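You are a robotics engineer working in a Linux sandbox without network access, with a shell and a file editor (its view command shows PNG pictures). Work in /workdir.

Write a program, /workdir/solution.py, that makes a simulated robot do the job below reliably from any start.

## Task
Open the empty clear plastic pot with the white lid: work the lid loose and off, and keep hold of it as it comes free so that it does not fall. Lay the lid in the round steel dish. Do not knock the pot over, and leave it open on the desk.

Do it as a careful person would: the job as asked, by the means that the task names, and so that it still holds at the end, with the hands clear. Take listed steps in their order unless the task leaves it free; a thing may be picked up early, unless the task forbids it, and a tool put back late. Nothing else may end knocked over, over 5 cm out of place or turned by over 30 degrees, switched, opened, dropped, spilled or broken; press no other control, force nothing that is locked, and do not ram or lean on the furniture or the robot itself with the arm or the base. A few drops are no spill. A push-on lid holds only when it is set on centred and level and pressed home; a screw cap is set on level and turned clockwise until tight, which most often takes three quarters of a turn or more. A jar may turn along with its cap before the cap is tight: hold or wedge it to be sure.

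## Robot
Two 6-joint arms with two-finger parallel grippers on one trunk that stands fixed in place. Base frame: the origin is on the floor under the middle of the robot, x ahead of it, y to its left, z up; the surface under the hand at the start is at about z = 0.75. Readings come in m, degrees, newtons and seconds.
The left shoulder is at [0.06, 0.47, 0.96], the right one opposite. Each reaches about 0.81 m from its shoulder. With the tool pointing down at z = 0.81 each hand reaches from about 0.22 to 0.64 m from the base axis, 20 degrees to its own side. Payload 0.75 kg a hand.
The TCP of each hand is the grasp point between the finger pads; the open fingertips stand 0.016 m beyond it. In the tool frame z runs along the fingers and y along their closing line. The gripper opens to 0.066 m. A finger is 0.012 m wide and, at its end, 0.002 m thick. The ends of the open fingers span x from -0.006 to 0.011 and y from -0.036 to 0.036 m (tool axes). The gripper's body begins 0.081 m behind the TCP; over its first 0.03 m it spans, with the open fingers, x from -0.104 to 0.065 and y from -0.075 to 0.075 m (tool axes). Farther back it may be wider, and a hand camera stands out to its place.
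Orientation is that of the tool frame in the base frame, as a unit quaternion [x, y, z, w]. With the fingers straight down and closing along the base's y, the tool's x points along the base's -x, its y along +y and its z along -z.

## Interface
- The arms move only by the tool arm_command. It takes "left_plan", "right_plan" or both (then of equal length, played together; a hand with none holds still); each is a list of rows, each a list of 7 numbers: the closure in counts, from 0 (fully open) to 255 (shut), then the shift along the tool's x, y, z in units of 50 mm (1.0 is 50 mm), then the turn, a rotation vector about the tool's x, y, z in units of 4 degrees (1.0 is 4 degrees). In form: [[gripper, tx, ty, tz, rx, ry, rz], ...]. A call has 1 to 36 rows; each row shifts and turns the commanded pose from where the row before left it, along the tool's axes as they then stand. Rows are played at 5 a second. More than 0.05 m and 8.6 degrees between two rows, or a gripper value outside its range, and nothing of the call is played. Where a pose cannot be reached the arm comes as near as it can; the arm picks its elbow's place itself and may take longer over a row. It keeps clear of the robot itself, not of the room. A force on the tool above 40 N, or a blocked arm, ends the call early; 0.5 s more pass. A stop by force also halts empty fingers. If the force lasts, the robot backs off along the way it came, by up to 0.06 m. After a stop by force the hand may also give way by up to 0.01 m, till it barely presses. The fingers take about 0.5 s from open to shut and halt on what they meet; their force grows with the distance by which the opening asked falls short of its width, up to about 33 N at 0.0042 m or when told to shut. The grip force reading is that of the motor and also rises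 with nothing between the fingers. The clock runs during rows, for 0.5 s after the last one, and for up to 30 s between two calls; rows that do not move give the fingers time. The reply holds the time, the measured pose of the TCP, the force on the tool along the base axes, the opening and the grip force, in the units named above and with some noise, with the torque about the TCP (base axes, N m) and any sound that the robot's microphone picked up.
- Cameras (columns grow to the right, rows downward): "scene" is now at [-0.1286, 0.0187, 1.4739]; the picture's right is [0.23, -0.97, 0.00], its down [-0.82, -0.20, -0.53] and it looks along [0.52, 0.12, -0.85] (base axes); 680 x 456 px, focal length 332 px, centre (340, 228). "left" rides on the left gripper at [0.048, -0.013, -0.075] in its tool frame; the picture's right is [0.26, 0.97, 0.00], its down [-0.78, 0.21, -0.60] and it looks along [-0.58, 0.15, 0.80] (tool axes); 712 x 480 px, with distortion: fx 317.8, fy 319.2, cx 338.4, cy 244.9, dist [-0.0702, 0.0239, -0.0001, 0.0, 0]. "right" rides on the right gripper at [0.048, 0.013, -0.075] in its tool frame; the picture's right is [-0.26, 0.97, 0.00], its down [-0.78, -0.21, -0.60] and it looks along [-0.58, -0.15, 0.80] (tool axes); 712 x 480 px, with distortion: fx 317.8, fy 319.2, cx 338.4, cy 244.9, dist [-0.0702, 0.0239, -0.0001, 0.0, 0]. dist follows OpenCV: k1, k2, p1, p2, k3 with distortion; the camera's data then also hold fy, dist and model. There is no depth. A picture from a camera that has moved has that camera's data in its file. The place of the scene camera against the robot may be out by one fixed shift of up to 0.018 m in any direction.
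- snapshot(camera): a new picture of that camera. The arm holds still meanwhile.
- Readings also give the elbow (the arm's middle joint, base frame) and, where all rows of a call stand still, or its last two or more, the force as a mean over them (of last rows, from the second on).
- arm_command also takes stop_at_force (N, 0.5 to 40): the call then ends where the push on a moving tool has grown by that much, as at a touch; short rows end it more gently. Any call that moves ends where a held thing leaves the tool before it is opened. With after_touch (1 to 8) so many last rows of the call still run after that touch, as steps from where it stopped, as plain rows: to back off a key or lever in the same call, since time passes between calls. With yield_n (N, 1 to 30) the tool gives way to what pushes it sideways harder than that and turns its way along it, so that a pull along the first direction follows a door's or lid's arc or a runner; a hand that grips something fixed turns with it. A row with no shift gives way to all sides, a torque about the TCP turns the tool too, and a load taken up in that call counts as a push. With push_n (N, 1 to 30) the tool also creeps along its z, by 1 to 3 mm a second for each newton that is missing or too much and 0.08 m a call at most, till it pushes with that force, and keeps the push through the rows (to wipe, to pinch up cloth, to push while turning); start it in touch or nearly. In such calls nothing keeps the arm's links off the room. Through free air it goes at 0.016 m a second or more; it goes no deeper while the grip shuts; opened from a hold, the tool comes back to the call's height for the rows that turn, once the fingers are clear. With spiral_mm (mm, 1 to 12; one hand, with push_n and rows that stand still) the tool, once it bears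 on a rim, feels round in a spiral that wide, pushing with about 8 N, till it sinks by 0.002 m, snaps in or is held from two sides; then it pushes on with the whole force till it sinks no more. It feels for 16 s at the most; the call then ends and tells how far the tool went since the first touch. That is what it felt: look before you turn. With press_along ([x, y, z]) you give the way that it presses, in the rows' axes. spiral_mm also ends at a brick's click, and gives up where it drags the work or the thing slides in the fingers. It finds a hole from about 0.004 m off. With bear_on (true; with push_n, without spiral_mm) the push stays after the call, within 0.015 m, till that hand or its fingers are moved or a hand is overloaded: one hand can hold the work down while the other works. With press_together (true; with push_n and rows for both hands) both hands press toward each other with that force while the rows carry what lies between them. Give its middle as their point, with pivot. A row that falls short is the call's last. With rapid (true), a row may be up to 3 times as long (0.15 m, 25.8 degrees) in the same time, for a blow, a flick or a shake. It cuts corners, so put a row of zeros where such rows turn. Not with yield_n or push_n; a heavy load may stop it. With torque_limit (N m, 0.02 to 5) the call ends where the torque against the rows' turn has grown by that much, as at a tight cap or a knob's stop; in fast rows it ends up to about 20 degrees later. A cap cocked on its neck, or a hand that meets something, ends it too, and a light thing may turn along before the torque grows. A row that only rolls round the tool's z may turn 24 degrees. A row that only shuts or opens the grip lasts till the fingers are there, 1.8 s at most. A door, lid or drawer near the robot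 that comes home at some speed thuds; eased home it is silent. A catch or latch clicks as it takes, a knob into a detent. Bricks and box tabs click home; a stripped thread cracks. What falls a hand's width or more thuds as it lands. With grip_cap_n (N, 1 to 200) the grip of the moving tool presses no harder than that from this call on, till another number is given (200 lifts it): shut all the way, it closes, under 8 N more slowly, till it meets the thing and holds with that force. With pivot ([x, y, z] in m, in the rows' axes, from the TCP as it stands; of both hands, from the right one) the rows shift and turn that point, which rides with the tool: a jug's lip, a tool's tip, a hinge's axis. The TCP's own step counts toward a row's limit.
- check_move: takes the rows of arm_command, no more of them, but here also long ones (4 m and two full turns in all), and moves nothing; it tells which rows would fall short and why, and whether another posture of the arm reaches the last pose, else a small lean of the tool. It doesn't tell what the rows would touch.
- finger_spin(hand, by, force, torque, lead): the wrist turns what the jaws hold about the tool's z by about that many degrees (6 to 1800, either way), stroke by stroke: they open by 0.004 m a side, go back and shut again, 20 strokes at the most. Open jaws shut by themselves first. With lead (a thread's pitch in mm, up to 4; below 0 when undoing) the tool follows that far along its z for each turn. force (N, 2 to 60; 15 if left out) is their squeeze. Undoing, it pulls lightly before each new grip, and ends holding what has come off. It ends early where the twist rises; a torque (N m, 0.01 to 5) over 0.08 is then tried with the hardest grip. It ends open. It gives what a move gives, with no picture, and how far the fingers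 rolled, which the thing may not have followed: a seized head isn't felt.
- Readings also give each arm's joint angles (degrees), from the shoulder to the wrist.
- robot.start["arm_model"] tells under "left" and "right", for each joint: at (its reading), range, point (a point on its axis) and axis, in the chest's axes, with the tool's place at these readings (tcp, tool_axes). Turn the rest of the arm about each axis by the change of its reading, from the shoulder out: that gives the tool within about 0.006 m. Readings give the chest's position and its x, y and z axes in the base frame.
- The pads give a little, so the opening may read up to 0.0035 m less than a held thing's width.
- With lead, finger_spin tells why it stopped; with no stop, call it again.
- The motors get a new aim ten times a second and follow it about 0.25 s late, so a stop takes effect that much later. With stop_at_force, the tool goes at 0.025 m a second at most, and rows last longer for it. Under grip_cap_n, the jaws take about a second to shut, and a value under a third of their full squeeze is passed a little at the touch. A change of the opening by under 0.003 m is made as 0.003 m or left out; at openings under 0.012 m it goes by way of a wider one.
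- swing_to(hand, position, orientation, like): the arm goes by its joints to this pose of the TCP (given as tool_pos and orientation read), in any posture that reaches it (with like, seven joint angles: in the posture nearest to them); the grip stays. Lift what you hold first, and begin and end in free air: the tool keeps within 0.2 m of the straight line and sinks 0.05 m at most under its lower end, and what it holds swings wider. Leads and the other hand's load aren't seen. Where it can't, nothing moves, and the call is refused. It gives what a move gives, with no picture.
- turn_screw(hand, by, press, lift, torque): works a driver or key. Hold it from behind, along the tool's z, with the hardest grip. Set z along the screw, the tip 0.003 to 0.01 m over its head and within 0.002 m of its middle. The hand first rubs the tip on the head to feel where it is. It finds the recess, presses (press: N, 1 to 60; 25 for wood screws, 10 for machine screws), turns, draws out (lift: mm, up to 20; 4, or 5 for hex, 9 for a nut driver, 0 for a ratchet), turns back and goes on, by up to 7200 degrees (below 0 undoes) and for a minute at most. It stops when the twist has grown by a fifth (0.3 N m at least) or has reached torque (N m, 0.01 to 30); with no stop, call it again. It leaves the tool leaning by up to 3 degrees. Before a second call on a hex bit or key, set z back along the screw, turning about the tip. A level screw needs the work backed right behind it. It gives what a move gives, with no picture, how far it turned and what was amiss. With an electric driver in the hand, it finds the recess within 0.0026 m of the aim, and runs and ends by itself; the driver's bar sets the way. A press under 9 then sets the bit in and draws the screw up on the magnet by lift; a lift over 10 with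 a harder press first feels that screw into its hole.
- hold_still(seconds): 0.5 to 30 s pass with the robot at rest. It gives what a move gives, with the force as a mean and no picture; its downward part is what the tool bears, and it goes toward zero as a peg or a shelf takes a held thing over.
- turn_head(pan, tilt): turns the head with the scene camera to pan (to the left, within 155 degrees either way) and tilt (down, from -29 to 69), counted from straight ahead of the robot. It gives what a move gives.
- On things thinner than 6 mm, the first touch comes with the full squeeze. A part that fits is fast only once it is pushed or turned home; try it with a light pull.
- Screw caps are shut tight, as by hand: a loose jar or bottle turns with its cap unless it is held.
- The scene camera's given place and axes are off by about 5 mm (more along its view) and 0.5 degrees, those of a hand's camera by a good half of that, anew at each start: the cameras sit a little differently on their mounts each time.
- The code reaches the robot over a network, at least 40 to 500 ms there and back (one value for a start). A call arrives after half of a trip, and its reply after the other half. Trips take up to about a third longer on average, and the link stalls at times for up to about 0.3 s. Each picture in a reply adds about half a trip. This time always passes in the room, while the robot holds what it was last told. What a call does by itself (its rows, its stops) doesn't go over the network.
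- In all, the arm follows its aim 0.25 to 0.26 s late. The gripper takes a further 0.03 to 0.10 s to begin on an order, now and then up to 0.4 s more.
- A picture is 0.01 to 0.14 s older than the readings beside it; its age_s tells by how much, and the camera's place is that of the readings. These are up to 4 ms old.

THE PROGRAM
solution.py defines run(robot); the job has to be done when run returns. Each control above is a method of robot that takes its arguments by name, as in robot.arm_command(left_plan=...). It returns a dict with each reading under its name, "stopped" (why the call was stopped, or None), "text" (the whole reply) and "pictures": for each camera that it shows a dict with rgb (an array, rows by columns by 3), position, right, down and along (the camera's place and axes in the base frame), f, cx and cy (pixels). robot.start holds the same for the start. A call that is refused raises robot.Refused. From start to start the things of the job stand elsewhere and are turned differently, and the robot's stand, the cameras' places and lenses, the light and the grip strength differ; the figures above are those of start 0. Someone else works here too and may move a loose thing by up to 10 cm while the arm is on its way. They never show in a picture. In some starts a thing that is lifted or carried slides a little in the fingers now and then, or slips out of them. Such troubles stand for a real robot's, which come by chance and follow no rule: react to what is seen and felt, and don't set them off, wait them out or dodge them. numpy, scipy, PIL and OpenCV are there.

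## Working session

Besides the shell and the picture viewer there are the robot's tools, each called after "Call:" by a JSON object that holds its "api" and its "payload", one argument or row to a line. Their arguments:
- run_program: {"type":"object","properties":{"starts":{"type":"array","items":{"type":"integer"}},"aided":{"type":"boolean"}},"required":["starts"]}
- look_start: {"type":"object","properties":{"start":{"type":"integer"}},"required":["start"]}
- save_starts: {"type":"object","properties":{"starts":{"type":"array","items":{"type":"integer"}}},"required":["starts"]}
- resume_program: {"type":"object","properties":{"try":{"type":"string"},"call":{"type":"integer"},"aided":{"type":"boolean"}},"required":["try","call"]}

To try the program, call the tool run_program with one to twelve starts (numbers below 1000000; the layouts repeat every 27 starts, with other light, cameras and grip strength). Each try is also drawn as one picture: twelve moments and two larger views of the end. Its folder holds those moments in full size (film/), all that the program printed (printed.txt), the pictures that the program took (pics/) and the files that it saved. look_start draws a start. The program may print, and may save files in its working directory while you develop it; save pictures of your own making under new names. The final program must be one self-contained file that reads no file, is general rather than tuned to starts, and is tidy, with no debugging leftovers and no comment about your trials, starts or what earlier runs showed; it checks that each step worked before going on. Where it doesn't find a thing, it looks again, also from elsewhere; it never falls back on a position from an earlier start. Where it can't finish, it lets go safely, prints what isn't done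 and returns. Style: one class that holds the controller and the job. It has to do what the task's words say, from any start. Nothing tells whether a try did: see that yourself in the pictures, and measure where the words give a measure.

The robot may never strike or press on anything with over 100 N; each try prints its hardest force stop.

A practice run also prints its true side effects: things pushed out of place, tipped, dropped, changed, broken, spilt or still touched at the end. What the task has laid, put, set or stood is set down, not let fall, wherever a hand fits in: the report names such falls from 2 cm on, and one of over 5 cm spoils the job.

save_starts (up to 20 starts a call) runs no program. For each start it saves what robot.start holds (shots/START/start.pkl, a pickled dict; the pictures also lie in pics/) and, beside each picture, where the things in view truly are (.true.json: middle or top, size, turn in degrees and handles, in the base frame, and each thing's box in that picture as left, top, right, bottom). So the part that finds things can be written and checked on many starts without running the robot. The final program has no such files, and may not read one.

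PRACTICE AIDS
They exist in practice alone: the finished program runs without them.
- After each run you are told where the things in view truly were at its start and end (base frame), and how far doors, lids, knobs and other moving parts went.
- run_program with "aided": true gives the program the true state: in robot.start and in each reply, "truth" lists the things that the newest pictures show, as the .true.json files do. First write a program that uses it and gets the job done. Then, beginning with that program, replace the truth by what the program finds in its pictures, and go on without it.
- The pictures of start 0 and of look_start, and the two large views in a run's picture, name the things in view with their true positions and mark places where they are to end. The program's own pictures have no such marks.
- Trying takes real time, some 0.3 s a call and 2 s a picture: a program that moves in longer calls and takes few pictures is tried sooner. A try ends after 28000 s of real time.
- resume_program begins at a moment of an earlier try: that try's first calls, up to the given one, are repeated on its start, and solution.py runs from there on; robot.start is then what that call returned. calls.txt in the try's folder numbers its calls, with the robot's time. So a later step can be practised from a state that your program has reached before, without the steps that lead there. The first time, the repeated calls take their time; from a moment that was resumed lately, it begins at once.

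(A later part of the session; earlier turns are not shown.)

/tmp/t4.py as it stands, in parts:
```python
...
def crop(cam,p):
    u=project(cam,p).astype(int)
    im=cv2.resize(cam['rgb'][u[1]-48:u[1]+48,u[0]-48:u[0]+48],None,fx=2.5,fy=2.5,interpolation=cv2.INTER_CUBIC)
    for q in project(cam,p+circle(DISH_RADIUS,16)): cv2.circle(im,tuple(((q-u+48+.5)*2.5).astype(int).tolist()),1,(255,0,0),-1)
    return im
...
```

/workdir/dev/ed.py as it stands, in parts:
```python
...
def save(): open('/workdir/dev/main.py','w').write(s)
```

```bash
cd /workdir; wc -l dev/main.py; sed -n 1,420p dev/main.py
```

```text
812 dev/main.py
"""Take the white push-on lid off the clear pot and lay it in the steel dish.

The left hand holds the pot from the side and, if need be, brings it within reach of
the right hand. That hand comes from the opposite side, works the lid off and lays it
in the dish. The pot then goes back to its place. The scene camera tells roughly where
things are; each hand closes in by its own camera.
"""
import cv2
import numpy as np
from scipy.ndimage import gaussian_filter1d, map_coordinates
from scipy.optimize import least_squares
from scipy.spatial.transform import Rotation

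# The things (m).
DESK_Z = 0.75
POT_RADIUS, POT_HEIGHT = 0.028, 0.082
LID_RADIUS, LID_HEIGHT = 0.0305, 0.009
DISH_RADIUS, DISH_RIM_Z = 0.074, DESK_Z + 0.042
LID_ON_POT_Z, LID_IN_DISH_Z, LID_ON_DESK_Z = DESK_Z + 0.0805, DESK_Z + 0.018, DESK_Z + 0.0045

# The arms (m, degrees). Joints: waist, shoulder, elbow, forearm roll, wrist, tool roll.
UP = np.array([0.0, 0.0, 1.0])
SIDE = {"left": -1.0, "right": 1.0}
SHOULDER = {"left": np.array([0.06, 0.47, 0.96]), "right": np.array([0.06, -0.47, 0.96])}
UPPER_ARM, ELBOW_OFFSET, FOREARM, HAND = 0.3, 0.0596, 0.3, 0.1995
WRIST_TO_TOOL = np.array([[0.0, 0.0, 1.0], [0.0, 1.0, 0.0], [-1.0, 0.0, 0.0]])
# Reading less command of the first three joints while their angles fall, and rise.
USUAL_LAG = np.array([[0.2, 2.0, 0.6], [-0.2, -0.3, -0.4]])
LAG_SPREAD = np.array([0.6, 2.0, 1.5])
# Outline of the open finger on the +y side, as its camera sees it (tool frame).
FINGER = np.array([[-0.0186, 0.0376, -0.030], [-0.0019, 0.0328, 0.0159],
                   [0.0082, 0.0332, 0.0168], [0.0130, 0.0465, -0.010]])
# Outer points of an open hand (tool frame).
HAND_HULL = np.array([[x, y * side, z] for side in (1, -1) for x, y, z in (
    (0.008, 0.037, 0.016), (0.014, 0.050, -0.010), (0.020, 0.065, -0.040),
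    (-0.020, 0.060, -0.040), (0.030, 0.075, -0.080), (-0.030, 0.075, -0.080),
    (0.065, 0.025, -0.078), (0.035, 0.015, -0.075), (-0.104, 0.030, -0.081))])

# The grips.
OPEN, SHUT = 0, 255
SQUEEZE = 20.0
HELD_OPENING = {"pot": (0.049, 0.058), "lid": (0.056, 0.064)}
POT_PITCH, LID_PITCH = 25.0, 58.0
POT_GRIP_DEPTH = 0.037
LID_AT_PADS, LID_AT_TIPS = np.array([0.003, 0.0, 0.008]), np.array([0.004, 0.0, 0.017])
CARRY_HEIGHT = 0.014
PARK = {"left": ((0.42, 0.34, 0.98), -60.0, POT_PITCH),
        "right": ((0.36, -0.30, 1.03), 50.0, LID_PITCH)}

# Looking and trying.
HEAD_POSES = ((0.0, 50.0), (20.0, 58.0), (-20.0, 58.0), (0.0, 40.0))
LEAST_SCORE = {"lid": 0.48, "dish": 0.38, "pot": 0.62}
ATTEMPTS = 6


# ---------------------------------------------------------------- geometry

def norm(v):
    return np.linalg.norm(v, axis=-1)


def unit(v):
    return v / np.maximum(norm(v), 1e-12)[..., None]


def grid(*axes):
    return np.stack(np.meshgrid(*axes, indexing="ij"), -1).reshape(-1, len(axes))


def steps(half_width, step):
    count = round(half_width / step)
    return np.arange(-count, count + 1) * step


def around(place, half_width, step):
    return place + grid(steps(half_width, step), steps(half_width, step), [0.0])


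def over_desk(z):
    return grid(np.arange(0.2, 0.72, 0.004), np.arange(-0.4, 0.46, 0.004), [z])


def euler(order, angles):
    return Rotation.from_euler(order, angles, degrees=True).as_matrix()


def turn(rotation_vector):
    return Rotation.from_rotvec(rotation_vector).as_matrix()


def heading(yaw):
    return np.array([np.cos(np.radians(yaw)), np.sin(np.radians(yaw)), 0.0])


def bearing(v):
    return np.degrees(np.arctan2(v[1], v[0]))


def tool_axes(yaw, pitch, up=UP):
    """Tool axes that point along yaw and pitch down, with the closing line square to up."""
    return turn(np.cross(UP, up)) @ euler("ZY", [yaw, pitch]) @ WRIST_TO_TOOL


def forward(hand, q):
    side = SIDE[hand]
    upper = euler("ZY", [side * q[0], q[1]])
    fore = euler("ZY", [side * q[0], q[1] + q[2] - 90])
    axes = fore @ euler("XYX", [side * q[3], q[4], side * q[5]]) @ WRIST_TO_TOOL
    wrist = SHOULDER[hand] + upper @ [ELBOW_OFFSET, 0, UPPER_ARM] + fore[:, 0] * FOREARM
    return wrist + axes[:, 2] * HAND, axes


def inverse(hand, position, axes, bend):
    """Joint angles for a pose, with the wrist bent to the side that bend's sign tells."""
    side, upper = SIDE[hand], np.hypot(UPPER_ARM, ELBOW_OFFSET)
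    wrist = position - axes[:, 2] * HAND - SHOULDER[hand]
    span = min(norm(wrist), upper + FOREARM - 1e-4)
    rise = np.degrees(np.arcsin(unit(wrist)[2]))
    above = np.degrees(np.arccos((upper**2 + span**2 - FOREARM**2) / (2 * upper * span)))
    below = np.degrees(np.arccos((FOREARM**2 + span**2 - upper**2) / (2 * FOREARM * span)))
    shoulder = 90 - rise - above - np.degrees(np.arctan2(ELBOW_OFFSET, UPPER_ARM))
    rest = euler("ZY", [bearing(wrist), below - rise]).T @ axes @ WRIST_TO_TOOL.T
    roll, pitch, spin = Rotation.from_matrix(rest).as_euler("XYX", degrees=True)
    if bend < 0:
        roll, pitch, spin = roll % 360 - 180, -pitch, spin % 360 - 180
    return np.array([side * bearing(wrist), shoulder, below - rise + 90 - shoulder,
                     side * roll, pitch, side * spin])


def stretch(hand, position, axes):
    """How far the wrist is from the shoulder at a pose."""
    return norm(position - axes[:, 2] * HAND - SHOULDER[hand])


def pot_hand_room(pot, yaw, dish):
    """Least gap between the dish and the pot with the left hand round it."""
    ahead, aside = heading(yaw), heading(yaw + 90)
    parts = ((0, 0, 0.03), (0.01, 0.035, 0.01), (0.01, -0.035, 0.01), (-0.045, 0.055, 0.02),
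             (-0.045, -0.055, 0.02), (-0.09, 0.055, 0.02), (-0.09, -0.055, 0.02))
    gaps = [norm((pot + a * ahead + b * aside - dish)[..., :2]) - r for a, b, r in parts]
    return np.min(gaps, axis=0) - DISH_RADIUS


def plan_opening(lid, dish):
    """The left hand's yaw at the pot, where to open it, and both hands' yaws there."""
    def reach_cost(position, yaw):
        span = stretch("left", position - POT_GRIP_DEPTH * UP, tool_axes(yaw, POT_PITCH))
        return 100 * (np.maximum(span - 0.56, 0) + np.maximum(0.25 - span, 0))

    def crowding(position, yaw):
        return 30 * np.maximum(0.03 - pot_hand_room(position, yaw, dish), 0)

    easy = bearing(lid - SHOULDER["left"]) - 30
    pick = min(easy + steps(40, 5), key=lambda yaw: (
        reach_cost(lid, yaw) + crowding(lid, yaw) + crowding(lid - 0.06 * heading(yaw), yaw)
        + 0.001 * abs(yaw - easy)))
    spots = lid + grid(np.arange(0, -0.31, -0.01), steps(0.4, 0.01), [0.0])
    spots = spots[spots[:, 0] >= min(lid[0], dish[0], 0.41)]
    way = norm(spots - lid)
    options = []
    for left in np.arange(-105.0, -54.0, 5.0):
        shared = way + 0.05 * (way > 0) + reach_cost(spots, left) + 0.001 * abs(left + 85)
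        shared += np.max([crowding(lid + (spots - lid) * t, pick + (left - pick) * t)
                          for t in np.linspace(0.2, 1, 5)], axis=0)
        for pitch in (LID_PITCH, LID_PITCH - 8, LID_PITCH - 16):
            span = stretch("right", spots, tool_axes(left + 170, pitch))
            cost = shared + 100 * np.maximum(span - 0.56, 0) + 0.015 * (LID_PITCH - pitch)
            best = cost.argmin()
            options.append((cost[best], spots[best], left, pitch))
    _, spot, left, pitch = min(options, key=lambda option: option[0])
    return (pick if norm(spot - lid) > 0 else left), spot, left, left + 170, pitch


def strain(position, axes):
    """How near the right arm is to its full stretch or a straight wrist; 0 when at ease."""
    bend = inverse("right", position, axes, 1)[4]
    return 1000 * max(stretch("right", position, axes) - 0.555, 0) + max(25 - bend, 0)


def crowd(position, axes, things):
    """By how many mm a hand at this pose lacks room from round things (top middle, radius)."""
    hull = position + HAND_HULL @ axes.T
    room = min(np.maximum(norm((hull - top)[:, :2]) - radius, hull[:, 2] - top[2]).min()
               for top, radius in things)
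    return 1000 * max(0.012 - room, 0)


def plan_laying(position, axes, up, pot):
    """These axes of the right hand, turned and if need be leant back to reach into the dish."""
    def posed(option):
        swivel, lean = np.radians(option)
        return turn(swivel * up) @ turn(-lean * axes[:, 1]) @ axes

    def cost(option):
        pose = position, posed(option)
        return strain(*pose) + crowd(*pose, [(pot, POT_RADIUS)]) + np.abs(option) @ [0.05, 1]

    return posed(min(grid(steps(90, 5), np.arange(0, 21, 4)), key=cost))


def plan_fetch(lid, dish, things):
    """The right hand's yaw and pitch for picking the lid off the desk."""
    easy, to_dish = (bearing(place - SHOULDER["right"]) for place in (lid, dish))

    def cost(option):
        yaw, pitch = option
        axes = tool_axes(yaw, pitch)
        grip = lid - axes @ LID_AT_TIPS
        return (strain(grip, axes) + 2 * crowd(grip, axes, things)
                + crowd(grip - 0.02 * heading(yaw), axes, things)
                + min(strain(dish, tool_axes(to_dish + more, pitch)) for more in (0, 40))
                + 0.02 * abs(yaw - easy) + 0.05 * abs(pitch - 70))

    return min(grid(easy + steps(90, 10), np.arange(44, 81, 6)), key=cost)


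# ---------------------------------------------------------------- pictures

def moved_camera(camera, shift, rotation):
    turned = {key: rotation @ camera[key] for key in ("right", "down", "along")}
    return {**camera, **turned, "position": rotation @ camera["position"] + shift}


def project(camera, points):
    rel = points - camera["position"]
    depth = np.maximum(rel @ camera["along"], 1e-3)
    x, y = rel @ camera["right"] / depth, rel @ camera["down"] / depth
    k1, k2, p1, p2, k3 = camera.get("dist", np.zeros(5))
    r2 = x * x + y * y
    radial = 1 + r2 * (k1 + r2 * (k2 + r2 * k3))
    u = x * radial + 2 * p1 * x * y + p2 * (r2 + 2 * x * x)
    v = y * radial + p1 * (r2 + 2 * y * y) + 2 * p2 * x * y
    return np.stack([camera["cx"] + camera["f"] * u,
                     camera["cy"] + camera.get("fy", camera["f"]) * v], -1)


def sample(image, pixels):
    return map_coordinates(image, [pixels[..., 1], pixels[..., 0]], order=1, mode="nearest")


def in_view(image, pixels):
    return np.all((pixels > 3) & (pixels < np.array(image.shape[1::-1]) - 4), axis=-1)


def brightness(rgb, blur):
    return cv2.GaussianBlur(rgb.astype(np.float32), (0, 0), blur).mean(2)


def whiteness(rgb, blur):
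    smooth = cv2.GaussianBlur(rgb.astype(np.float32), (0, 0), blur)
    return np.maximum(smooth.min(2) - 0.5 * np.ptp(smooth, axis=2), 0)


def normals(tangents):
    return unit(tangents)[..., ::-1] * [-1, 1]


def circle(radius, count):
    angles = np.arange(count) * 2 * np.pi / count
    return radius * np.column_stack([np.cos(angles), np.sin(angles), np.zeros(count)])


def mount_error(mount, pictures):
    """The shift of a hand camera that lays the fingers' outline on their edges."""
    points, runs = [], []
    for corners in (FINGER, FINGER * [1, -1, 1]):
        for a, b, count in zip(corners, corners[1:], (20, 8, 16)):
            points.extend(a + (b - a) * np.linspace(0.12, 0.88, count)[:, None])
            runs.extend([b - a] * count)
    points, runs = np.array(points), np.array(runs)
    across = normals(project(mount, points + 0.01 * runs) - project(mount, points))
    images = [np.sqrt(brightness(rgb, 1.0) + 5) for rgb in pictures]
    best = np.zeros(3)
    for width, step, gap in ((0.008, 0.001, 2.5), (0.001, 0.0002, 1.3)):
        shifts = best + grid(*[steps(width, step)] * 3)
        pixels = project(mount, points - shifts[:, None])
        edges = [sample(im, pixels + gap * across) - sample(im, pixels - gap * across)
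                 for im in images]
        best = shifts[np.tanh(np.abs(edges) / 1.5).mean((0, 2)).argmax()]
    return best


def lid_outline(camera, centre, up, count=24):
    """Points round the lid's lit part as the camera sees it, and the outline's run there."""
    eye = camera["position"] - centre
    near = eye - (eye @ up) * up
    limit = np.arccos(min(LID_RADIUS / max(norm(near), 1e-6), 0.99))
    near = unit(near)
    aside = np.cross(up, near)
    part, side = (np.arange(count) + 0.5) / count, np.array([-1 / 3, 0, 1 / 3])
    from_above = eye @ up > LID_HEIGHT / 2
    top = limit + part * (2 * np.pi - 2 * limit if from_above else -2 * limit)
    sizes = [count, 3, count, 3]
    angle = np.concatenate([limit * (2 * part - 1), [limit] * 3, top, [-limit] * 3])[:, None]
    level = np.concatenate([[-0.5] * count, side, [0.5] * count, -side])[:, None]
    onward = np.repeat([1, 0, 1 if from_above else -1, 0], sizes)[:, None]
    upward = np.repeat([0, 1, 0, -1], sizes)[:, None]
    rim = LID_RADIUS * (np.cos(angle) * near + np.sin(angle) * aside)
    run = onward * (np.cos(angle) * aside - np.sin(angle) * near) + upward * up
    points = centre + rim + level * LID_HEIGHT * up
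    pixels = project(camera, points)
    return pixels, normals(project(camera, points + 1e-4 * run) - pixels)


def search_lid(camera, guess, up, doubt):
    """The place within about doubt of guess where the lid's outline shows best."""
    image = np.log(whiteness(camera["rgb"], 1.5) + 25)
    sight = guess - camera["position"]
    plane = np.array([camera["right"], camera["down"]])
    shifts = grid(*[steps(min(doubt / norm(sight) * camera["f"], 120), 3.0)] * 2)
    options = []
    for scale in np.exp(steps(min(doubt / norm(sight), 0.3), 0.04)):
        centre = camera["position"] + sight * scale
        pixels, outward = lid_outline(camera, centre, up)
        pixels = pixels + shifts[:, None]
        contrast = sample(image, pixels - 4 * outward) - sample(image, pixels + 4 * outward)
        score = (np.clip(contrast, -0.5, 0.7) * in_view(image, pixels)).mean(1)
        options.append((score.max(), centre, shifts[score.argmax()]))
    _, centre, shift = max(options, key=lambda option: option[0])
    aim = project(camera, centre) + shift
    size = (centre - camera["position"]) @ camera["along"] / camera["f"]
    for _ in range(3):
        centre = centre + (aim - project(camera, centre)) @ plane * size
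    return centre


def fit_lid(camera, centre, up):
    """The lid's middle and axis from its edges, and the share of the outline that fits."""
    image = whiteness(camera["rgb"], 0.8)
    aside = unit(np.cross(up, camera["along"]))
    leans = np.array([aside, np.cross(up, aside)])

    def pose(x):
        return centre + x[:3] * 1e-3, unit(up + np.radians(x[3:]) @ leans)

    def misses(x):
        return ((lid_outline(camera, *pose(x), 48)[0] - edges) * outward).sum(1)

    x = np.zeros(5)
    for reach in (9, 6, 4, 3):
        pixels, outward = lid_outline(camera, *pose(x), 48)
        offsets = steps(reach + 2, 0.25)
        profile = sample(image, pixels[:, None] + outward[:, None] * offsets[:, None])
        fall = -4 * gaussian_filter1d(profile, 3, order=1, axis=1)[:, 8:-8]
        edges = pixels + outward * offsets[8 + fall.argmax(1)][:, None]
        weight = np.clip(fall.max(1) / 8, 0, 1) * in_view(image, pixels)
        x = least_squares(lambda x: np.append(weight * misses(x), 0.2 * x[3:]), x,
                          loss="cauchy", f_scale=reach / 4, max_nfev=30).x
    return (*pose(x), np.mean((np.abs(misses(x)) < 1.5) & (weight > 0.5)))


def spot_lid(camera, places):
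    """Near these places, the one most like a plain white disc of the lid's size; its score."""
    image = np.log(whiteness(camera["rgb"], 0.7) + 20)

    def scores(centres):
        outer, *face = (sample(image, project(camera, centres[:, None] + circle(radius, 20)))
                        for radius in LID_RADIUS * np.array([1.23, 0.8, 0.5, 0.17]))
        contrast = np.clip(face[0] - outer, -0.5, 0.7)
        face = np.hstack(face)
        blotches = np.abs(face - np.median(face, axis=1, keepdims=True))
        return contrast.mean(1) - blotches.mean(1)

    near = around(places[scores(places).argmax()], 0.008, 0.001)
    score = scores(near)
    return near[score > score.max() - 0.03].mean(0), score.max()


def spot_dish(camera, places):
    """Near these places, the one most like the middle of the dish's bright rim; its score."""
    image = np.log(brightness(camera["rgb"], 0.6) + 15)

    def scores(centres, radius, gap):
        desk, rim, wall, *floor = (
            sample(image, project(camera, centres[:, None] + circle(r, 48)))
            for r in (radius + gap, radius, radius - gap, 0.7 * radius, 0.4 * radius))
        return np.tanh([(rim - desk) / 0.3, (rim - np.maximum(desk, wall)) / 0.3,
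                        (np.mean(floor, 0) - desk) / 0.4]).mean((0, 2))

    best = places[np.argsort(-scores(places, DISH_RADIUS, 0.008))[:30]]
    near = np.vstack([around(place, 0.003, 0.001) for place in best])
    score = np.max([scores(near, DISH_RADIUS + r, 0.006) for r in steps(0.003, 0.001)], 0)
    return near[score.argmax()], score.max()


def spot_pot(camera, places):
    """Of these places, the one most like the mouth of the upright clear pot; its score."""
    image = np.log(brightness(camera["rgb"], 0.8) + 5)
    toward = bearing(camera["position"] - places.mean(0))
    arc, side = np.linspace(-75, 75, 8), np.linspace(0, 1, 7)
    angles = toward + np.concatenate([arc, [90] * 7, arc + 180, [-90] * 7])
    depths = POT_HEIGHT * np.concatenate([[1] * 8, side, [0] * 8, side])
    axis, outward = places[:, None] - np.outer(depths, UP), np.array([*map(heading, angles)])
    through, beside = (sample(image, project(camera, axis + outward * radius))
                       for radius in (POT_RADIUS - 0.007, POT_RADIUS + 0.005))
    score = np.tanh((beside - through) / 0.15).mean(1)
    return places[score.argmax()], score.max()


SPOT = {"lid": spot_lid, "dish": spot_dish, "pot": spot_pot}


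# ---------------------------------------------------------------- the robot at work

class PotOpener:
    """Drives both arms and does the job. A step that fails raises RuntimeError."""

    def __init__(self, robot):
        self.robot, self.state = robot, robot.start
        self.aim = {hand: self.pose(hand) for hand in SIDE}
        self.closure = dict.fromkeys(SIDE, OPEN)
        self.lag = {hand: USUAL_LAG.copy() for hand in SIDE}
        self.mount, self.mount_shift, self.finger_views = {}, {}, {}
        for hand, (position, axes) in self.aim.items():
            camera = robot.start["pictures"][hand]
            self.mount[hand] = moved_camera(camera, -axes.T @ position, axes.T)
            self.finger_views[hand] = [camera["rgb"]]
        self.head = None
        self.pot = self.dish = None  # the middles of their rims, as the scene camera has them
        self.pot_home = None  # the left hand's pose where it first took the pot
```

```bash
cd /workdir; sed -n 420,900p dev/main.py
```

```text
        self.pot_home = None  # the left hand's pose where it first took the pot
        self.lid_home = None  # the right hand's pose where it last took the lid
        self.lid_offset = None  # that hand's position less the lid's in the scene camera
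        self.up = UP  # the vertical, as the right arm's readings have it
        self.popped = self.lid_is_off = False

    # ---- moving

    def pose(self, hand):
        return (np.array(self.state[hand + "_tool_pos"]),
                Rotation.from_quat(self.state[hand + "_orientation"]).as_matrix())

    def joints(self, hand, position, axes):
        return inverse(hand, position, axes, self.state[hand + "_joint angles"][5])

    def holds(self, hand):
        return self.closure[hand] == SHUT and self.state[hand + "_opening"] > 0.03

    def command(self, hand, poses, **options):
        """Lead the commanded pose through these poses, a row or more for each."""
        rows = []
        for position, axes in poses:
            start, start_axes = self.aim[hand]
            twist = Rotation.from_matrix(start_axes.T @ axes).as_rotvec()
            count = int(max(norm(position - start) / 0.045, np.degrees(norm(twist)) / 8)) + 1
            for i in range(count):
                shift = (start_axes @ turn(twist * i / count)).T @ (position - start)
                row = np.append(shift / 0.05, np.degrees(twist) / 4) / count
                rows.append([self.closure[hand], *row.tolist()])
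            self.aim[hand] = position, axes
        for first in range(0, len(rows), 36):
            plan = {hand + "_plan": rows[first:first + 36]}
            self.state = self.robot.arm_command(**plan, **options)
            self.popped |= "pop" in self.state["text"]
            if self.state["stopped"]:
                self.aim[hand] = self.pose(hand)
                raise RuntimeError(f"the {hand} arm was stopped ({self.state['stopped']})")

    def move(self, hand, position, axes, step=0.015, free=True):
        """Go straight to a pose and tell the miss.

        Each big joint is commanded ahead by the lag that friction gives it in the way it
        is turning. Moves through free air bring these lags up to date.
        """
        start, start_axes = self.pose(hand)
        twist = Rotation.from_matrix(axes @ start_axes.T).as_rotvec()
        count = int(max(norm(position - start) / step, np.degrees(norm(twist)) / 4)) + 2
        before = self.joints(hand, start, start_axes)
        lag = before - self.joints(hand, *self.aim[hand])
        before, way, poses = before[:3], np.zeros(3), []
        falling, rising = self.lag[hand]
        for part in (1 - np.cos(np.pi * np.arange(1, count + 1) / count)) / 2:
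            q = self.joints(hand, start + (position - start) * part,
                            turn(twist * part) @ start_axes)
            turning = np.abs(q[:3] - before) > 0.08
            way = np.where(turning, np.sign(q[:3] - before), way)
            before = np.where(turning, q[:3], before)
            lag[:3] = np.select([way < 0, way > 0], [falling, rising], lag[:3])
            poses.append(forward(hand, q - lag))
        self.command(hand, poses + poses[-1:])
        if free:
            found = (self.joints(hand, *self.pose(hand)) - self.joints(hand, *poses[-1]))[:3]
            learnt = [np.where(way < 0, found, np.maximum(falling, found)),
                      np.where(way > 0, found, np.minimum(rising, found))]
            self.lag[hand] = np.clip(learnt, USUAL_LAG - LAG_SPREAD, USUAL_LAG + LAG_SPREAD)
        return self.pose(hand)[0] - position

    def settle(self, hand, position, axes, step=0.015, within=0.0025):
        """Go to a pose through free air and correct till the hand is there."""
        for _ in range(4):
            miss = norm(self.move(hand, position, axes, step))
            if miss < within:
                return
        if miss > within + 0.006:
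            raise RuntimeError(f"the {hand} hand does not get to its place")

    def lower(self, hand, position, axes):
        """Go down to a pose, and on from there, till something bears the hand up."""
        for depth in np.arange(0.0, 0.045, 0.004):
            height = self.pose(hand)[0][2]
            miss = self.move(hand, position - depth * UP, axes, 0.004, free=False)
            if miss[2] > 0.0045 and height - self.pose(hand)[0][2] < 0.0015:
                return
        raise RuntimeError(f"the {hand} hand finds nothing to set its load on")

    def relax(self, hand):
        """Stop pressing, without moving."""
        q = self.joints(hand, *self.pose(hand))
        lag = q - self.joints(hand, *self.aim[hand])
        lag[:3] = self.lag[hand].mean(0)
        self.command(hand, [forward(hand, q - lag)] * 2)

    def grip(self, hand, closure):
        self.closure[hand] = closure
        self.command(hand, [self.aim[hand]] * 3, grip_cap_n=SQUEEZE)

    def seize(self, hand, thing):
        self.grip(hand, SHUT)
        least, most = HELD_OPENING[thing]
        if not least < self.state[hand + "_opening"] < most:
            self.grip(hand, OPEN)
            raise RuntimeError(f"the {hand} hand has missed the {thing}")

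    def release(self, hand):
        if self.closure[hand] == SHUT:
            self.relax(hand)
            self.grip(hand, OPEN)

    def park(self, hand):
        """Take the hand up and out of the scene camera's view of the work."""
        position, yaw, pitch = PARK[hand]
        position, axes = np.array(position), tool_axes(yaw, pitch)
        here, here_axes = self.pose(hand)
        if here[2] < 0.92:
            self.move(hand, np.append(here[:2], 0.94), here_axes, 0.015)
        if self.state[hand + "_joint angles"][5] * SIDE[hand] > 0:
            if norm(position - here) > 0.03:
                self.move(hand, position, axes, 0.025, free=False)
            return
        like = np.insert(inverse(hand, position, axes, SIDE[hand]), 2, 0.0)
        swing = dict(hand=hand, position=position.tolist(), like=like.tolist(),
                     orientation=Rotation.from_matrix(axes).as_quat().tolist())
        try:
            self.state = self.robot.swing_to(**swing)
        except self.robot.Refused:
            self.move(hand, position + 0.05 * UP, here_axes, 0.025, free=False)
            self.state = self.robot.swing_to(**swing)
        self.aim[hand] = position, axes

    # ---- seeing

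    def look(self, name):
        """A new picture; a hand camera's place is put right by the fingers that it sees."""
        camera = self.robot.snapshot(camera=name)["pictures"][name]
        if name not in SIDE:
            return camera
        views = self.finger_views[name]
        if self.closure[name] == OPEN and len(views) < 4:
            views.append(camera["rgb"])
            self.mount_shift[name] = mount_error(self.mount[name], views)
        return moved_camera(camera, self.pose(name)[1] @ self.mount_shift[name], np.eye(3))

    def overviews(self):
        """Pictures of the desk, from one point of view after another."""
        for head in HEAD_POSES:
            if head != self.head:
                self.state, self.head = self.robot.turn_head(pan=head[0], tilt=head[1]), head
            yield self.look("scene")
        yield self.look("right")

    def find(self, thing, places):
        """Roughly where among these places a thing is."""
        for camera in self.overviews():
            place, score = SPOT[thing](camera, places)
            if score > LEAST_SCORE[thing]:
                return place
        raise RuntimeError(f"the {thing} is not to be seen as it should be")

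    def shows(self, thing, places):
        return SPOT[thing](next(self.overviews()), places)[1] > LEAST_SCORE[thing]

    def see_lid(self, hand, guess, up, doubt, least=0.6):
        """The lid's middle and axis as this hand's readings have them, or None."""
        camera = self.look(hand)
        lid, up, share = fit_lid(camera, search_lid(camera, guess, up, doubt), up)
        return (lid, up) if share > least else None

    def track_lid(self, hand, guess, up, doubt):
        seen = self.see_lid(hand, guess, up, doubt) or self.see_lid(hand, guess, up, 2 * doubt)
        if seen is None:
            raise RuntimeError(f"the {hand} hand does not see the lid where it was")
        return seen

    # ---- the pot

    def take_pot(self):
        """Grip the pot from the side with the left hand."""
        def stand(back, height, pitch=POT_PITCH):
            ahead = tool_axes(yaw, 0, up)[:, 2]
            return lid - back * ahead + height * up, tool_axes(yaw, pitch, up)

        def check_place():
            if norm(self.find("lid", over_desk(LID_ON_POT_Z)) - self.pot) > 0.008:
                raise RuntimeError("the pot has moved")

        self.pot = lid = self.find("lid", over_desk(LID_ON_POT_Z))
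        self.dish = self.find("dish", over_desk(DISH_RIM_Z))
        yaw, up = plan_opening(lid, self.dish)[0], UP
        self.move("left", *stand(0.115, 0.085, POT_PITCH + 12), 0.02)
        check_place()
        lid, up = self.track_lid("left", lid, up, 0.06)
        self.settle("left", *stand(0.07, 0.05), within=0.006)
        lid, up = self.track_lid("left", lid, up, 0.012)
        for back in (0.06, 0.032):
            self.settle("left", *stand(back, -POT_GRIP_DEPTH), within=0.003)
            check_place()
            seen = self.see_lid("left", lid, up, 0.008)
            if seen:
                # From below, the lid tells its direction well but its distance poorly.
                aside = self.pose("left")[1][:, 1]
                lid = lid + aside * ((seen[0] - lid) @ aside)
        self.settle("left", *stand(0, -POT_GRIP_DEPTH), step=0.005, within=0.003)
        self.seize("left", "pot")
        self.pot_home = self.pot_home or self.pose("left")

    def carry_pot(self, position, axes):
        """Take the pot low over the desk and stand it down with the hand at this pose."""
        here, here_axes = self.pose("left")
        try:
            self.settle("left", here + CARRY_HEIGHT * UP, here_axes, 0.005, within=0.005)
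            self.settle("left", position + CARRY_HEIGHT * UP, axes, 0.01, within=0.005)
            self.lower("left", position, axes)
        finally:
            self.pot = self.pot + (self.pose("left")[0] - here) * [1, 1, 0]
        if not self.holds("left"):
            raise RuntimeError("the pot has slipped")

    def bring_pot(self):
        """Stand the pot where both hands reach it; tell the right hand's yaw and pitch."""
        self.pot = self.find("lid", around(self.pot, 0.06, 0.003))
        self.dish = self.find("dish", over_desk(DISH_RIM_Z))
        _, spot, left_yaw, right_yaw, pitch = plan_opening(self.pot, self.dish)
        position, axes = self.pose("left")
        swivel = left_yaw - bearing(axes[:, 2])
        if norm(spot - self.pot) > 0.015 or abs(swivel) > 7:
            self.carry_pot(position + spot - self.pot, euler("Z", swivel) @ axes)
            self.pot = self.find("lid", around(self.pot, 0.06, 0.003))
        return right_yaw, pitch

    def put_pot_back(self):
        """Stand the pot where it was found, if the left hand has it, and take the hand away."""
        if self.holds("left"):
            position, axes = self.pose("left")
            if norm((position - self.pot_home[0])[:2]) > 0.015:
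                self.carry_pot(*self.pot_home)
            else:
                self.lower("left", position, axes)
        self.withdraw_left()

    def withdraw_left(self):
        self.release("left")
        position, axes = self.pose("left")
        if position[2] < LID_ON_POT_Z + 0.03:
            back = -heading(bearing(axes[:, 2]))
            self.move("left", position + 0.06 * back + 0.02 * UP, axes, 0.006)
        self.park("left")

    # ---- the lid

    def take_lid(self, place, yaw, pitch, on_desk=False):
        """Grip the lid that the scene camera has at place by its edge with the right hand."""
        def stand(back, height):
            axes, ahead = tool_axes(yaw, pitch, up), tool_axes(yaw, 0, up)[:, 2]
            return lid - axes @ seat - back * ahead + height * up, axes

        lid, up, seat = place, UP, LID_AT_TIPS if on_desk else LID_AT_PADS
        position, axes = stand(0.06, 0.085)
        if on_desk:
            self.move("right", position + POT_HEIGHT * UP, axes, 0.02)
        self.move("right", position, axes, 0.02)
        lid, up = self.track_lid("right", lid, up, 0.05)
        self.settle("right", *stand(0.035, 0.035), within=0.005)
        lid, up = self.track_lid("right", lid, up, 0.01)
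        self.settle("right", *stand(0.025, 0), step=0.008, within=0.003)
        for _ in range(4):
            lid, up = self.track_lid("right", lid, up, 0.006)
            if norm(stand(0, 0)[0] - self.pose("right")[0]) < 0.003:
                break
            self.move("right", *stand(0, 0), 0.004)
        if norm(stand(0, 0)[0] - self.pose("right")[0]) > 0.006:
            raise RuntimeError("the right hand does not get round the lid")
        if on_desk:
            self.lower("right", *stand(0, 0))
            self.relax("right")
        self.seize("right", "lid")
        self.lid_home, self.up = self.pose("right"), up
        self.lid_offset = self.lid_home[0] - place

    def work_lid_off(self):
        """Twist the lid to and fro and draw it up, bit by bit, till it is free."""
        def gap():
            return (self.pose("right")[0] - self.pose("left")[0]) @ self.up

        (position, axes), gap_when_on = self.lid_home, gap()
        self.popped, was_loose, self.lid_is_off = False, self.lid_is_off, False
        for stroke in range(1, 15):
            twist = turn(np.radians(3) * (-1) ** stroke * self.up)
            self.move("right", position + 0.006 * stroke * self.up, twist @ axes, 0.003, False)
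            if not (self.holds("left") and self.holds("right")):
                raise RuntimeError("a hand has lost its hold while the lid was pulled")
            if gap() - gap_when_on > (0.014 if self.popped or was_loose else 0.05):
                self.lid_is_off = True
                return
        raise RuntimeError("the lid does not come off")

    def carry_lid(self, place, axes):
        """Hold the lid at a place that the scene camera has."""
        self.settle("right", place + self.lid_offset, axes, 0.012, within=0.004)
        if not self.holds("right"):
            raise RuntimeError("the lid has slipped")

    def lay_lid(self):
        """Take the lid over the dish, see that the dish is still there, and lay it in."""
        dish = self.dish
        clear = LID_ON_POT_Z + 0.024
        for _ in range(3):
            here, here_axes = self.pose("right")
            self.carry_lid(np.append((here - self.lid_offset)[:2], clear), here_axes)
            axes = plan_laying(dish + self.lid_offset, self.lid_home[1], self.up, self.pot)
            back = -heading(bearing(axes[:, 2]))
            middle = dish + 0.004 * back
            self.carry_lid(np.append(middle[:2], clear), axes)
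            self.carry_lid(middle + 0.025 * UP, axes)
            if norm(spot_dish(self.look("scene"), around(dish, 0.12, 0.004))[0] - dish) < 0.01:
                self.lower("right", middle + self.lid_offset - 0.008 * UP, axes)
                self.withdraw_right()
                return
            self.carry_lid(np.append((middle + 0.07 * back)[:2], clear + 0.02), axes)
            self.dish = dish = self.find("dish", over_desk(DISH_RIM_Z))
        raise RuntimeError("the dish is not under the lid")

    def fetch_lid(self):
        """Pick the lid up from the desk."""
        lid = self.find("lid", over_desk(LID_ON_DESK_Z))
        things = [(self.pot, POT_RADIUS), (self.dish, DISH_RADIUS)]
        self.take_lid(lid, *plan_fetch(lid, self.dish, things), on_desk=True)

    def put_lid_back(self):
        """Set the lid down where it was taken, if the right hand has it, and take that away."""
        if self.holds("right"):
            position, axes = self.lid_home
            here, here_axes = self.pose("right")
            if norm((here - position)[:2]) > 0.01:
                clear = LID_ON_POT_Z + 0.024 + self.lid_offset[2]
                self.move("right", np.append(here[:2], clear), here_axes)
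                self.move("right", np.append(position[:2], clear), axes)
            self.lower("right", position + 0.008 * UP, axes)
        self.withdraw_right()

    def withdraw_right(self):
        self.release("right")
        self.park("right")

    # ---- the job

    def lid_is_in_dish(self):
        self.dish = self.find("dish", over_desk(DISH_RIM_Z))
        return norm((self.find("lid", over_desk(LID_IN_DISH_Z)) - self.dish)[:2]) < 0.042

    def attempt(self):
        """Do what is left of the job, from wherever things stand."""
        self.lid_is_off |= self.popped
        if self.lid_is_off and self.holds("right"):
            self.lay_lid()
        else:
            self.put_lid_back()
            if not self.holds("left"):
                self.withdraw_left()
            if not self.lid_is_off or self.shows("lid", around(self.pot, 0.012, 0.002)):
                if not self.holds("left"):
                    self.take_pot()
                yaw, pitch = self.bring_pot()
                self.take_lid(self.pot, yaw, pitch)
                self.work_lid_off()
                self.lay_lid()
        self.put_pot_back()
        if not self.lid_is_in_dish():
            self.fetch_lid()
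            self.lay_lid()
            if not self.lid_is_in_dish():
                raise RuntimeError("the lid is not in the dish")

    def succeeds(self, step):
        try:
            step()
        except (RuntimeError, self.robot.Refused) as trouble:
            print(f"Setback: {trouble}.")
            return False
        return True

    def run(self):
        if not any(self.succeeds(self.attempt) for _ in range(ATTEMPTS)):
            self.succeeds(self.put_lid_back)
            self.succeeds(self.put_pot_back)
            print("Not done: the lid is not", "in the dish." if self.lid_is_off else "off.")
        elif not self.succeeds(lambda: self.find("pot", around(self.pot, 0.04, 0.002))):
            print("Not sure: the lid is in the dish, but the pot is not seen upright.")
        else:
            print("Done: the lid lies in the dish and the pot stands open.")


def run(robot):
    PotOpener(robot).run()
```

```bash
cd /workdir; cp dev/main.py solution.py; ls runs | tail -8; cat dev/bf.py; cat dev/debug.py; cat dev/ed.py; ls runs/014_*16*/ runs/014_*16*/pics | head -100
```

```text
013_start1023
013_start1024
013_start1025
014_start14
014_start16
014_start4
014_start6
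014_start9
# bf.py "{layout:(kind,arg),...}"  -> solution.py with faults
import sys,json,os
os.chdir('/workdir'); F={}
for k,v in eval(sys.argv[1]).items():
    x=[t for t in json.load(open(f'shots/{k%27}/pics/000_scene.true.json'))['things'] if 'bud' in t['name']][0]['centre'][0]
    assert round(x*1000) not in F; F[round(x*1000)]=v
open('solution.py','w').write(open('dev/main.py').read()+open('dev/debug.py').read()+'\nFAULTS=%r\n'%F+open('dev/faults.py').read())


# ======== debug wrapper
import pickle as _pk, time as _tm, traceback as _tb
np.set_printoptions(precision=4, suppress=True, linewidth=250)
_log = []
def _L(*a): _log.append(' '.join(str(x) for x in a))
def _wrap(name, after, cls=True):
    f = getattr(PotOpener, name) if cls else globals()[name]
    def g(*a, **k):
        r = f(*a, **k); after(r, *a, **k); return r
    if cls: setattr(PotOpener, name, g)
    else: globals()[name] = g
def _tr(s):
    return ' '.join('%s%s t%s' % (t['name'].split()[-1], t['centre'], t['tilt']) for t in s.state.get('truth', []) if 'bud' in t['name'] or 'steel' in t['name'])
def _mv(r, s, h, p, R, *a, **k):
    S = s.state
    _L('#%d' % s.robot.n, S['clock'], 'move', h, np.array(S[h+'_tool_pos']), 'miss', (r*1000).round(1), 'lag', (s.joints(h, *s.pose(h)) - s.joints(h, *s.aim[h]))[:3].round(2), 'b%.0f' % S[h+'_joint angles'][5], 'F', np.round(S[h+'_contact_force']), 'op', S['left_opening'], S['right_opening'], _tr(s))
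_wrap('move', _mv)
_wrap('grip', lambda r, s, h, c: _L('#%d' % s.robot.n, s.state['clock'], 'GRIP', h, c, s.state[h+'_tool_pos'], s.state[h+'_opening'], s.state[h+'_grip_force'], _tr(s)))
_cams = {}; _S = []
def _lk(r, s, n):
    _S[:] = [s, n]
    _cams[s.robot.n] = dict(r, name=n, pose=s.pose(n) if n in SIDE else None, pose_right=s.pose('right'), pose_left=s.pose('left'))
    _L('#%d' % s.robot.n, 'look', n, (s.mount_shift[n]*1000).round(1) if n in SIDE else '')
_wrap('look', _lk)
def _fl(r, cam, c, up):
    s, n = _S; p, R = s.pose(n if n in SIDE else 'right')
    _cams[s.robot.n].setdefault('fit', []).append((c, up, r))
    _L('    fit', r[0], 'up', np.degrees(r[1][:2]).round(1), 'share %.2f' % r[2], 'in tool', (R.T @ (r[0]-p)*1000).round(1))
_wrap('fit_lid', _fl, False)
_wrap('search_lid', lambda r, cam, *a: _cams[_S[0].robot.n].setdefault('search', []).append(a), False)
_wrap('spot_lid', lambda r, *a, **k: _L('    spot_lid', r[0], '%.2f' % r[1]), False)
def _sd(r, cam, places, *a, **k):
    _cams[_S[0].robot.n].setdefault('dish', []).append((places.mean(0), a[:1], r)); _L('    spot_dish', r[0], '%.2f' % r[1])
_wrap('spot_dish', _sd, False)
_wrap('spot_pot', lambda r, *a, **k: _L('    spot_pot', r[0], '%.2f' % r[1]), False)
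SPOT.update(lid=spot_lid, dish=spot_dish, pot=spot_pot)
_wrap('plan_fetch', lambda r, *a, **k: _L('    fetch', *r), False)
_wrap('plan_opening', lambda r, *a, **k: _L('    plan', *r), False)
class _R:
    def __init__(s, r): s.r = r; s.n = 0; s.start = r.start; s.Refused = r.Refused
    def __getattr__(s, k):
        def f(**kw):
            s.n += 1
            try: o = getattr(s.r, k)(**kw)
            except s.r.Refused as e: _L('#%d' % s.n, 'REFUSED', k, e); print('REFUSED', k, e); raise
            snd = [v for q, v in o.items() if 'sound' in q or 'hear' in q]
            if snd: _L('#%d' % s.n, 'SOUND', snd)
            if o.get('stopped'): _L('#%d' % s.n, 'STOPPED', o['stopped']); print('#%d' % s.n, 'STOPPED', o['stopped'])
            return o
        return f
_RE = RuntimeError
class RuntimeError(_RE):
    def __init__(s, m): super().__init__(m); _L('TROUBLE', m)
def run(robot):
    try: PotOpener(_R(robot)).run()
    except Exception: print(_tb.format_exc()[-600:])
    finally:
        open('log.txt', 'w').write('\n'.join(_log) + '\n'); _pk.dump(_cams, open('cams.pkl', 'wb'))
s=open('/workdir/dev/main.py').read()
def rep(a,b):
    global s
    assert s.count(a)==1,(a,s.count(a))
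    s=s.replace(a,b)
def between(a,b,new):
    global s
    i=s.index(a); j=s.index(b,i); s=s[:i]+new+s[j:]
def save(): open('/workdir/dev/main.py','w').write(s)
runs/014_start16/:
calls.txt
cams.pkl
film
film.png
log.txt
pics
printed.txt
solution.py

runs/014_start16/pics:
000_left.json
000_left.png
000_right.json
000_right.png
000_scene.json
000_scene.png
005_scene.json
005_scene.png
006_scene.json
006_scene.png
008_scene.json
008_scene.png
009_left.json
009_left.png
011_left.json
011_left.png
013_scene.json
013_scene.png
014_left.json
014_left.png
016_scene.json
016_scene.png
017_left.json
017_left.png
020_scene.json
020_scene.png
021_scene.json
021_scene.png
027_scene.json
027_scene.png
029_right.json
029_right.png
032_right.json
032_right.png
034_right.json
034_right.png
036_right.json
036_right.png
039_right.json
039_right.png
057_scene.json
057_scene.png
071_scene.json
071_scene.png
072_scene.json
072_scene.png
074_scene.json
074_scene.png
076_scene.json
076_scene.png
078_scene.json
078_scene.png
079_right.json
079_right.png
081_scene.json
081_scene.png
082_scene.json
082_scene.png
083_scene.json
083_scene.png
085_scene.json
085_scene.png
087_scene.json
087_scene.png
089_scene.json
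089_scene.png
090_right.json
090_right.png
092_scene.json
092_scene.png
093_scene.json
093_scene.png
094_scene.json
094_scene.png
096_scene.json
096_scene.png
098_scene.json
098_scene.png
100_scene.json
100_scene.png
101_right.json
101_right.png
103_scene.json
103_scene.png
104_scene.json
104_scene.png
105_scene.json
105_scene.png
107_scene.json
```

```bash
cd /workdir; cat dev/faults.py; cat runs/014_start16/printed.txt; grep -n "spot_\|TROUBLE" runs/014_start16/log.txt | sed -n 8,30p; python3 -c "
from PIL import Image
a=Image.open('runs/014_start16/pics/072_scene.png').crop((240,130,480,330)).resize((960,800),Image.LANCZOS)
b=Image.open('runs/014_start16/pics/079_right.png')
c=Image.new('RGB',(960+712,800)); c.paste(a,(0,0)); c.paste(b,(960,0)); c.save('/tmp/a.png')"
```

```text
# ======== fault injection (practice only)
_run0 = run
def run(robot):
    key = [t for t in robot.start['truth'] if 'bud' in t['name']][0]['centre'][0]
    kind, arg = FAULTS[round(key*1000)]; print('FAULT', kind, arg); done = []
    cmd0, find0, back0 = PotOpener.command, PotOpener.find, PotOpener.put_pot_back
    def command(s, h, poses, **o):
        far = norm((poses[-1][0] - s.aim[h][0])[:2]) > 0.04
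        hit = {'lid': h == 'right' and s.lid_is_off and far, 'pop': h == 'right' and s.popped,
               'pot': h == 'left' and far, 'pot2': h == 'left' and far and s.lid_is_off}.get(kind)
        if hit and s.holds(h) and not done:
            done.append(1); k = [i for i, p in enumerate(poses) if norm((p[0] - s.aim[h][0])[:2]) >= arg][0]
            cmd0(s, h, poses[:k+1])
            s.state = s.robot.arm_command(**{h + '_plan': [[0, 0, 0, 0, 0, 0, 0]]*2})
            s.closure[h] = 0; p, R = s.aim[h]
            cmd0(s, h, [(p - R[:, 2]*(.055 if h == 'left' else .03), R)]*2); s.closure[h] = 255; cmd0(s, h, [s.aim[h]]*3)
            raise RuntimeError('injected loss')
        return cmd0(s, h, poses, **o)
    def find(s, thing, places):
        r = find0(s, thing, places)
        if kind == 'mvpot' and thing == 'lid' and not done or kind == 'mvdish' and thing == 'dish' and len(done) < 2:
            done.append(1); return r + arg
        return r
    def put_pot_back(s):
        if kind == 'stay': s.pot_home = s.pose('left')
        back0(s)
    PotOpener.command, PotOpener.find, PotOpener.put_pot_back = command, find, put_pot_back
    _run0(robot)
FAULT lid 0.1
Setback: injected loss.
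Setback: the lid is not to be seen as it should be.
Setback: the lid is not to be seen as it should be.
Setback: the lid is not to be seen as it should be.
Setback: the lid is not to be seen as it should be.
Setback: the lid is not to be seen as it should be.
Not done: the lid is not in the dish.
37:    spot_lid [0.3837 0.0968 0.8305] 0.68
59:TROUBLE injected loss
64:    spot_lid [0.4032 0.0971 0.8305] -0.13
75:    spot_dish [ 0.372 -0.096  0.792] 0.54
77:    spot_lid [ 0.3861 -0.0081  0.768 ] 0.41
79:    spot_lid [ 0.3822 -0.009   0.768 ] 0.41
81:    spot_lid [ 0.3884 -0.0118  0.768 ] 0.34
83:    spot_lid [ 0.3887 -0.0071  0.768 ] 0.40
85:    spot_lid [ 0.3351 -0.3497  0.768 ] 0.33
86:TROUBLE the lid is not to be seen as it should be
88:    spot_lid [0.4622 0.2169 0.8305] 0.07
90:    spot_dish [ 0.372 -0.097  0.792] 0.55
92:    spot_lid [ 0.3872 -0.0083  0.768 ] 0.35
94:    spot_lid [ 0.3821 -0.009   0.768 ] 0.39
96:    spot_lid [ 0.3879 -0.0111  0.768 ] 0.35
98:    spot_lid [ 0.3883 -0.0075  0.768 ] 0.42
100:    spot_lid [ 0.3347 -0.35    0.768 ] 0.33
101:TROUBLE the lid is not to be seen as it should be
103:    spot_lid [0.4621 0.217  0.8305] 0.07
105:    spot_dish [ 0.372 -0.097  0.792] 0.53
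107:    spot_lid [ 0.3868 -0.0089  0.768 ] 0.39
109:    spot_lid [ 0.3808 -0.0092  0.768 ] 0.38
111:    spot_lid [ 0.3885 -0.0112  0.768 ] 0.31
```

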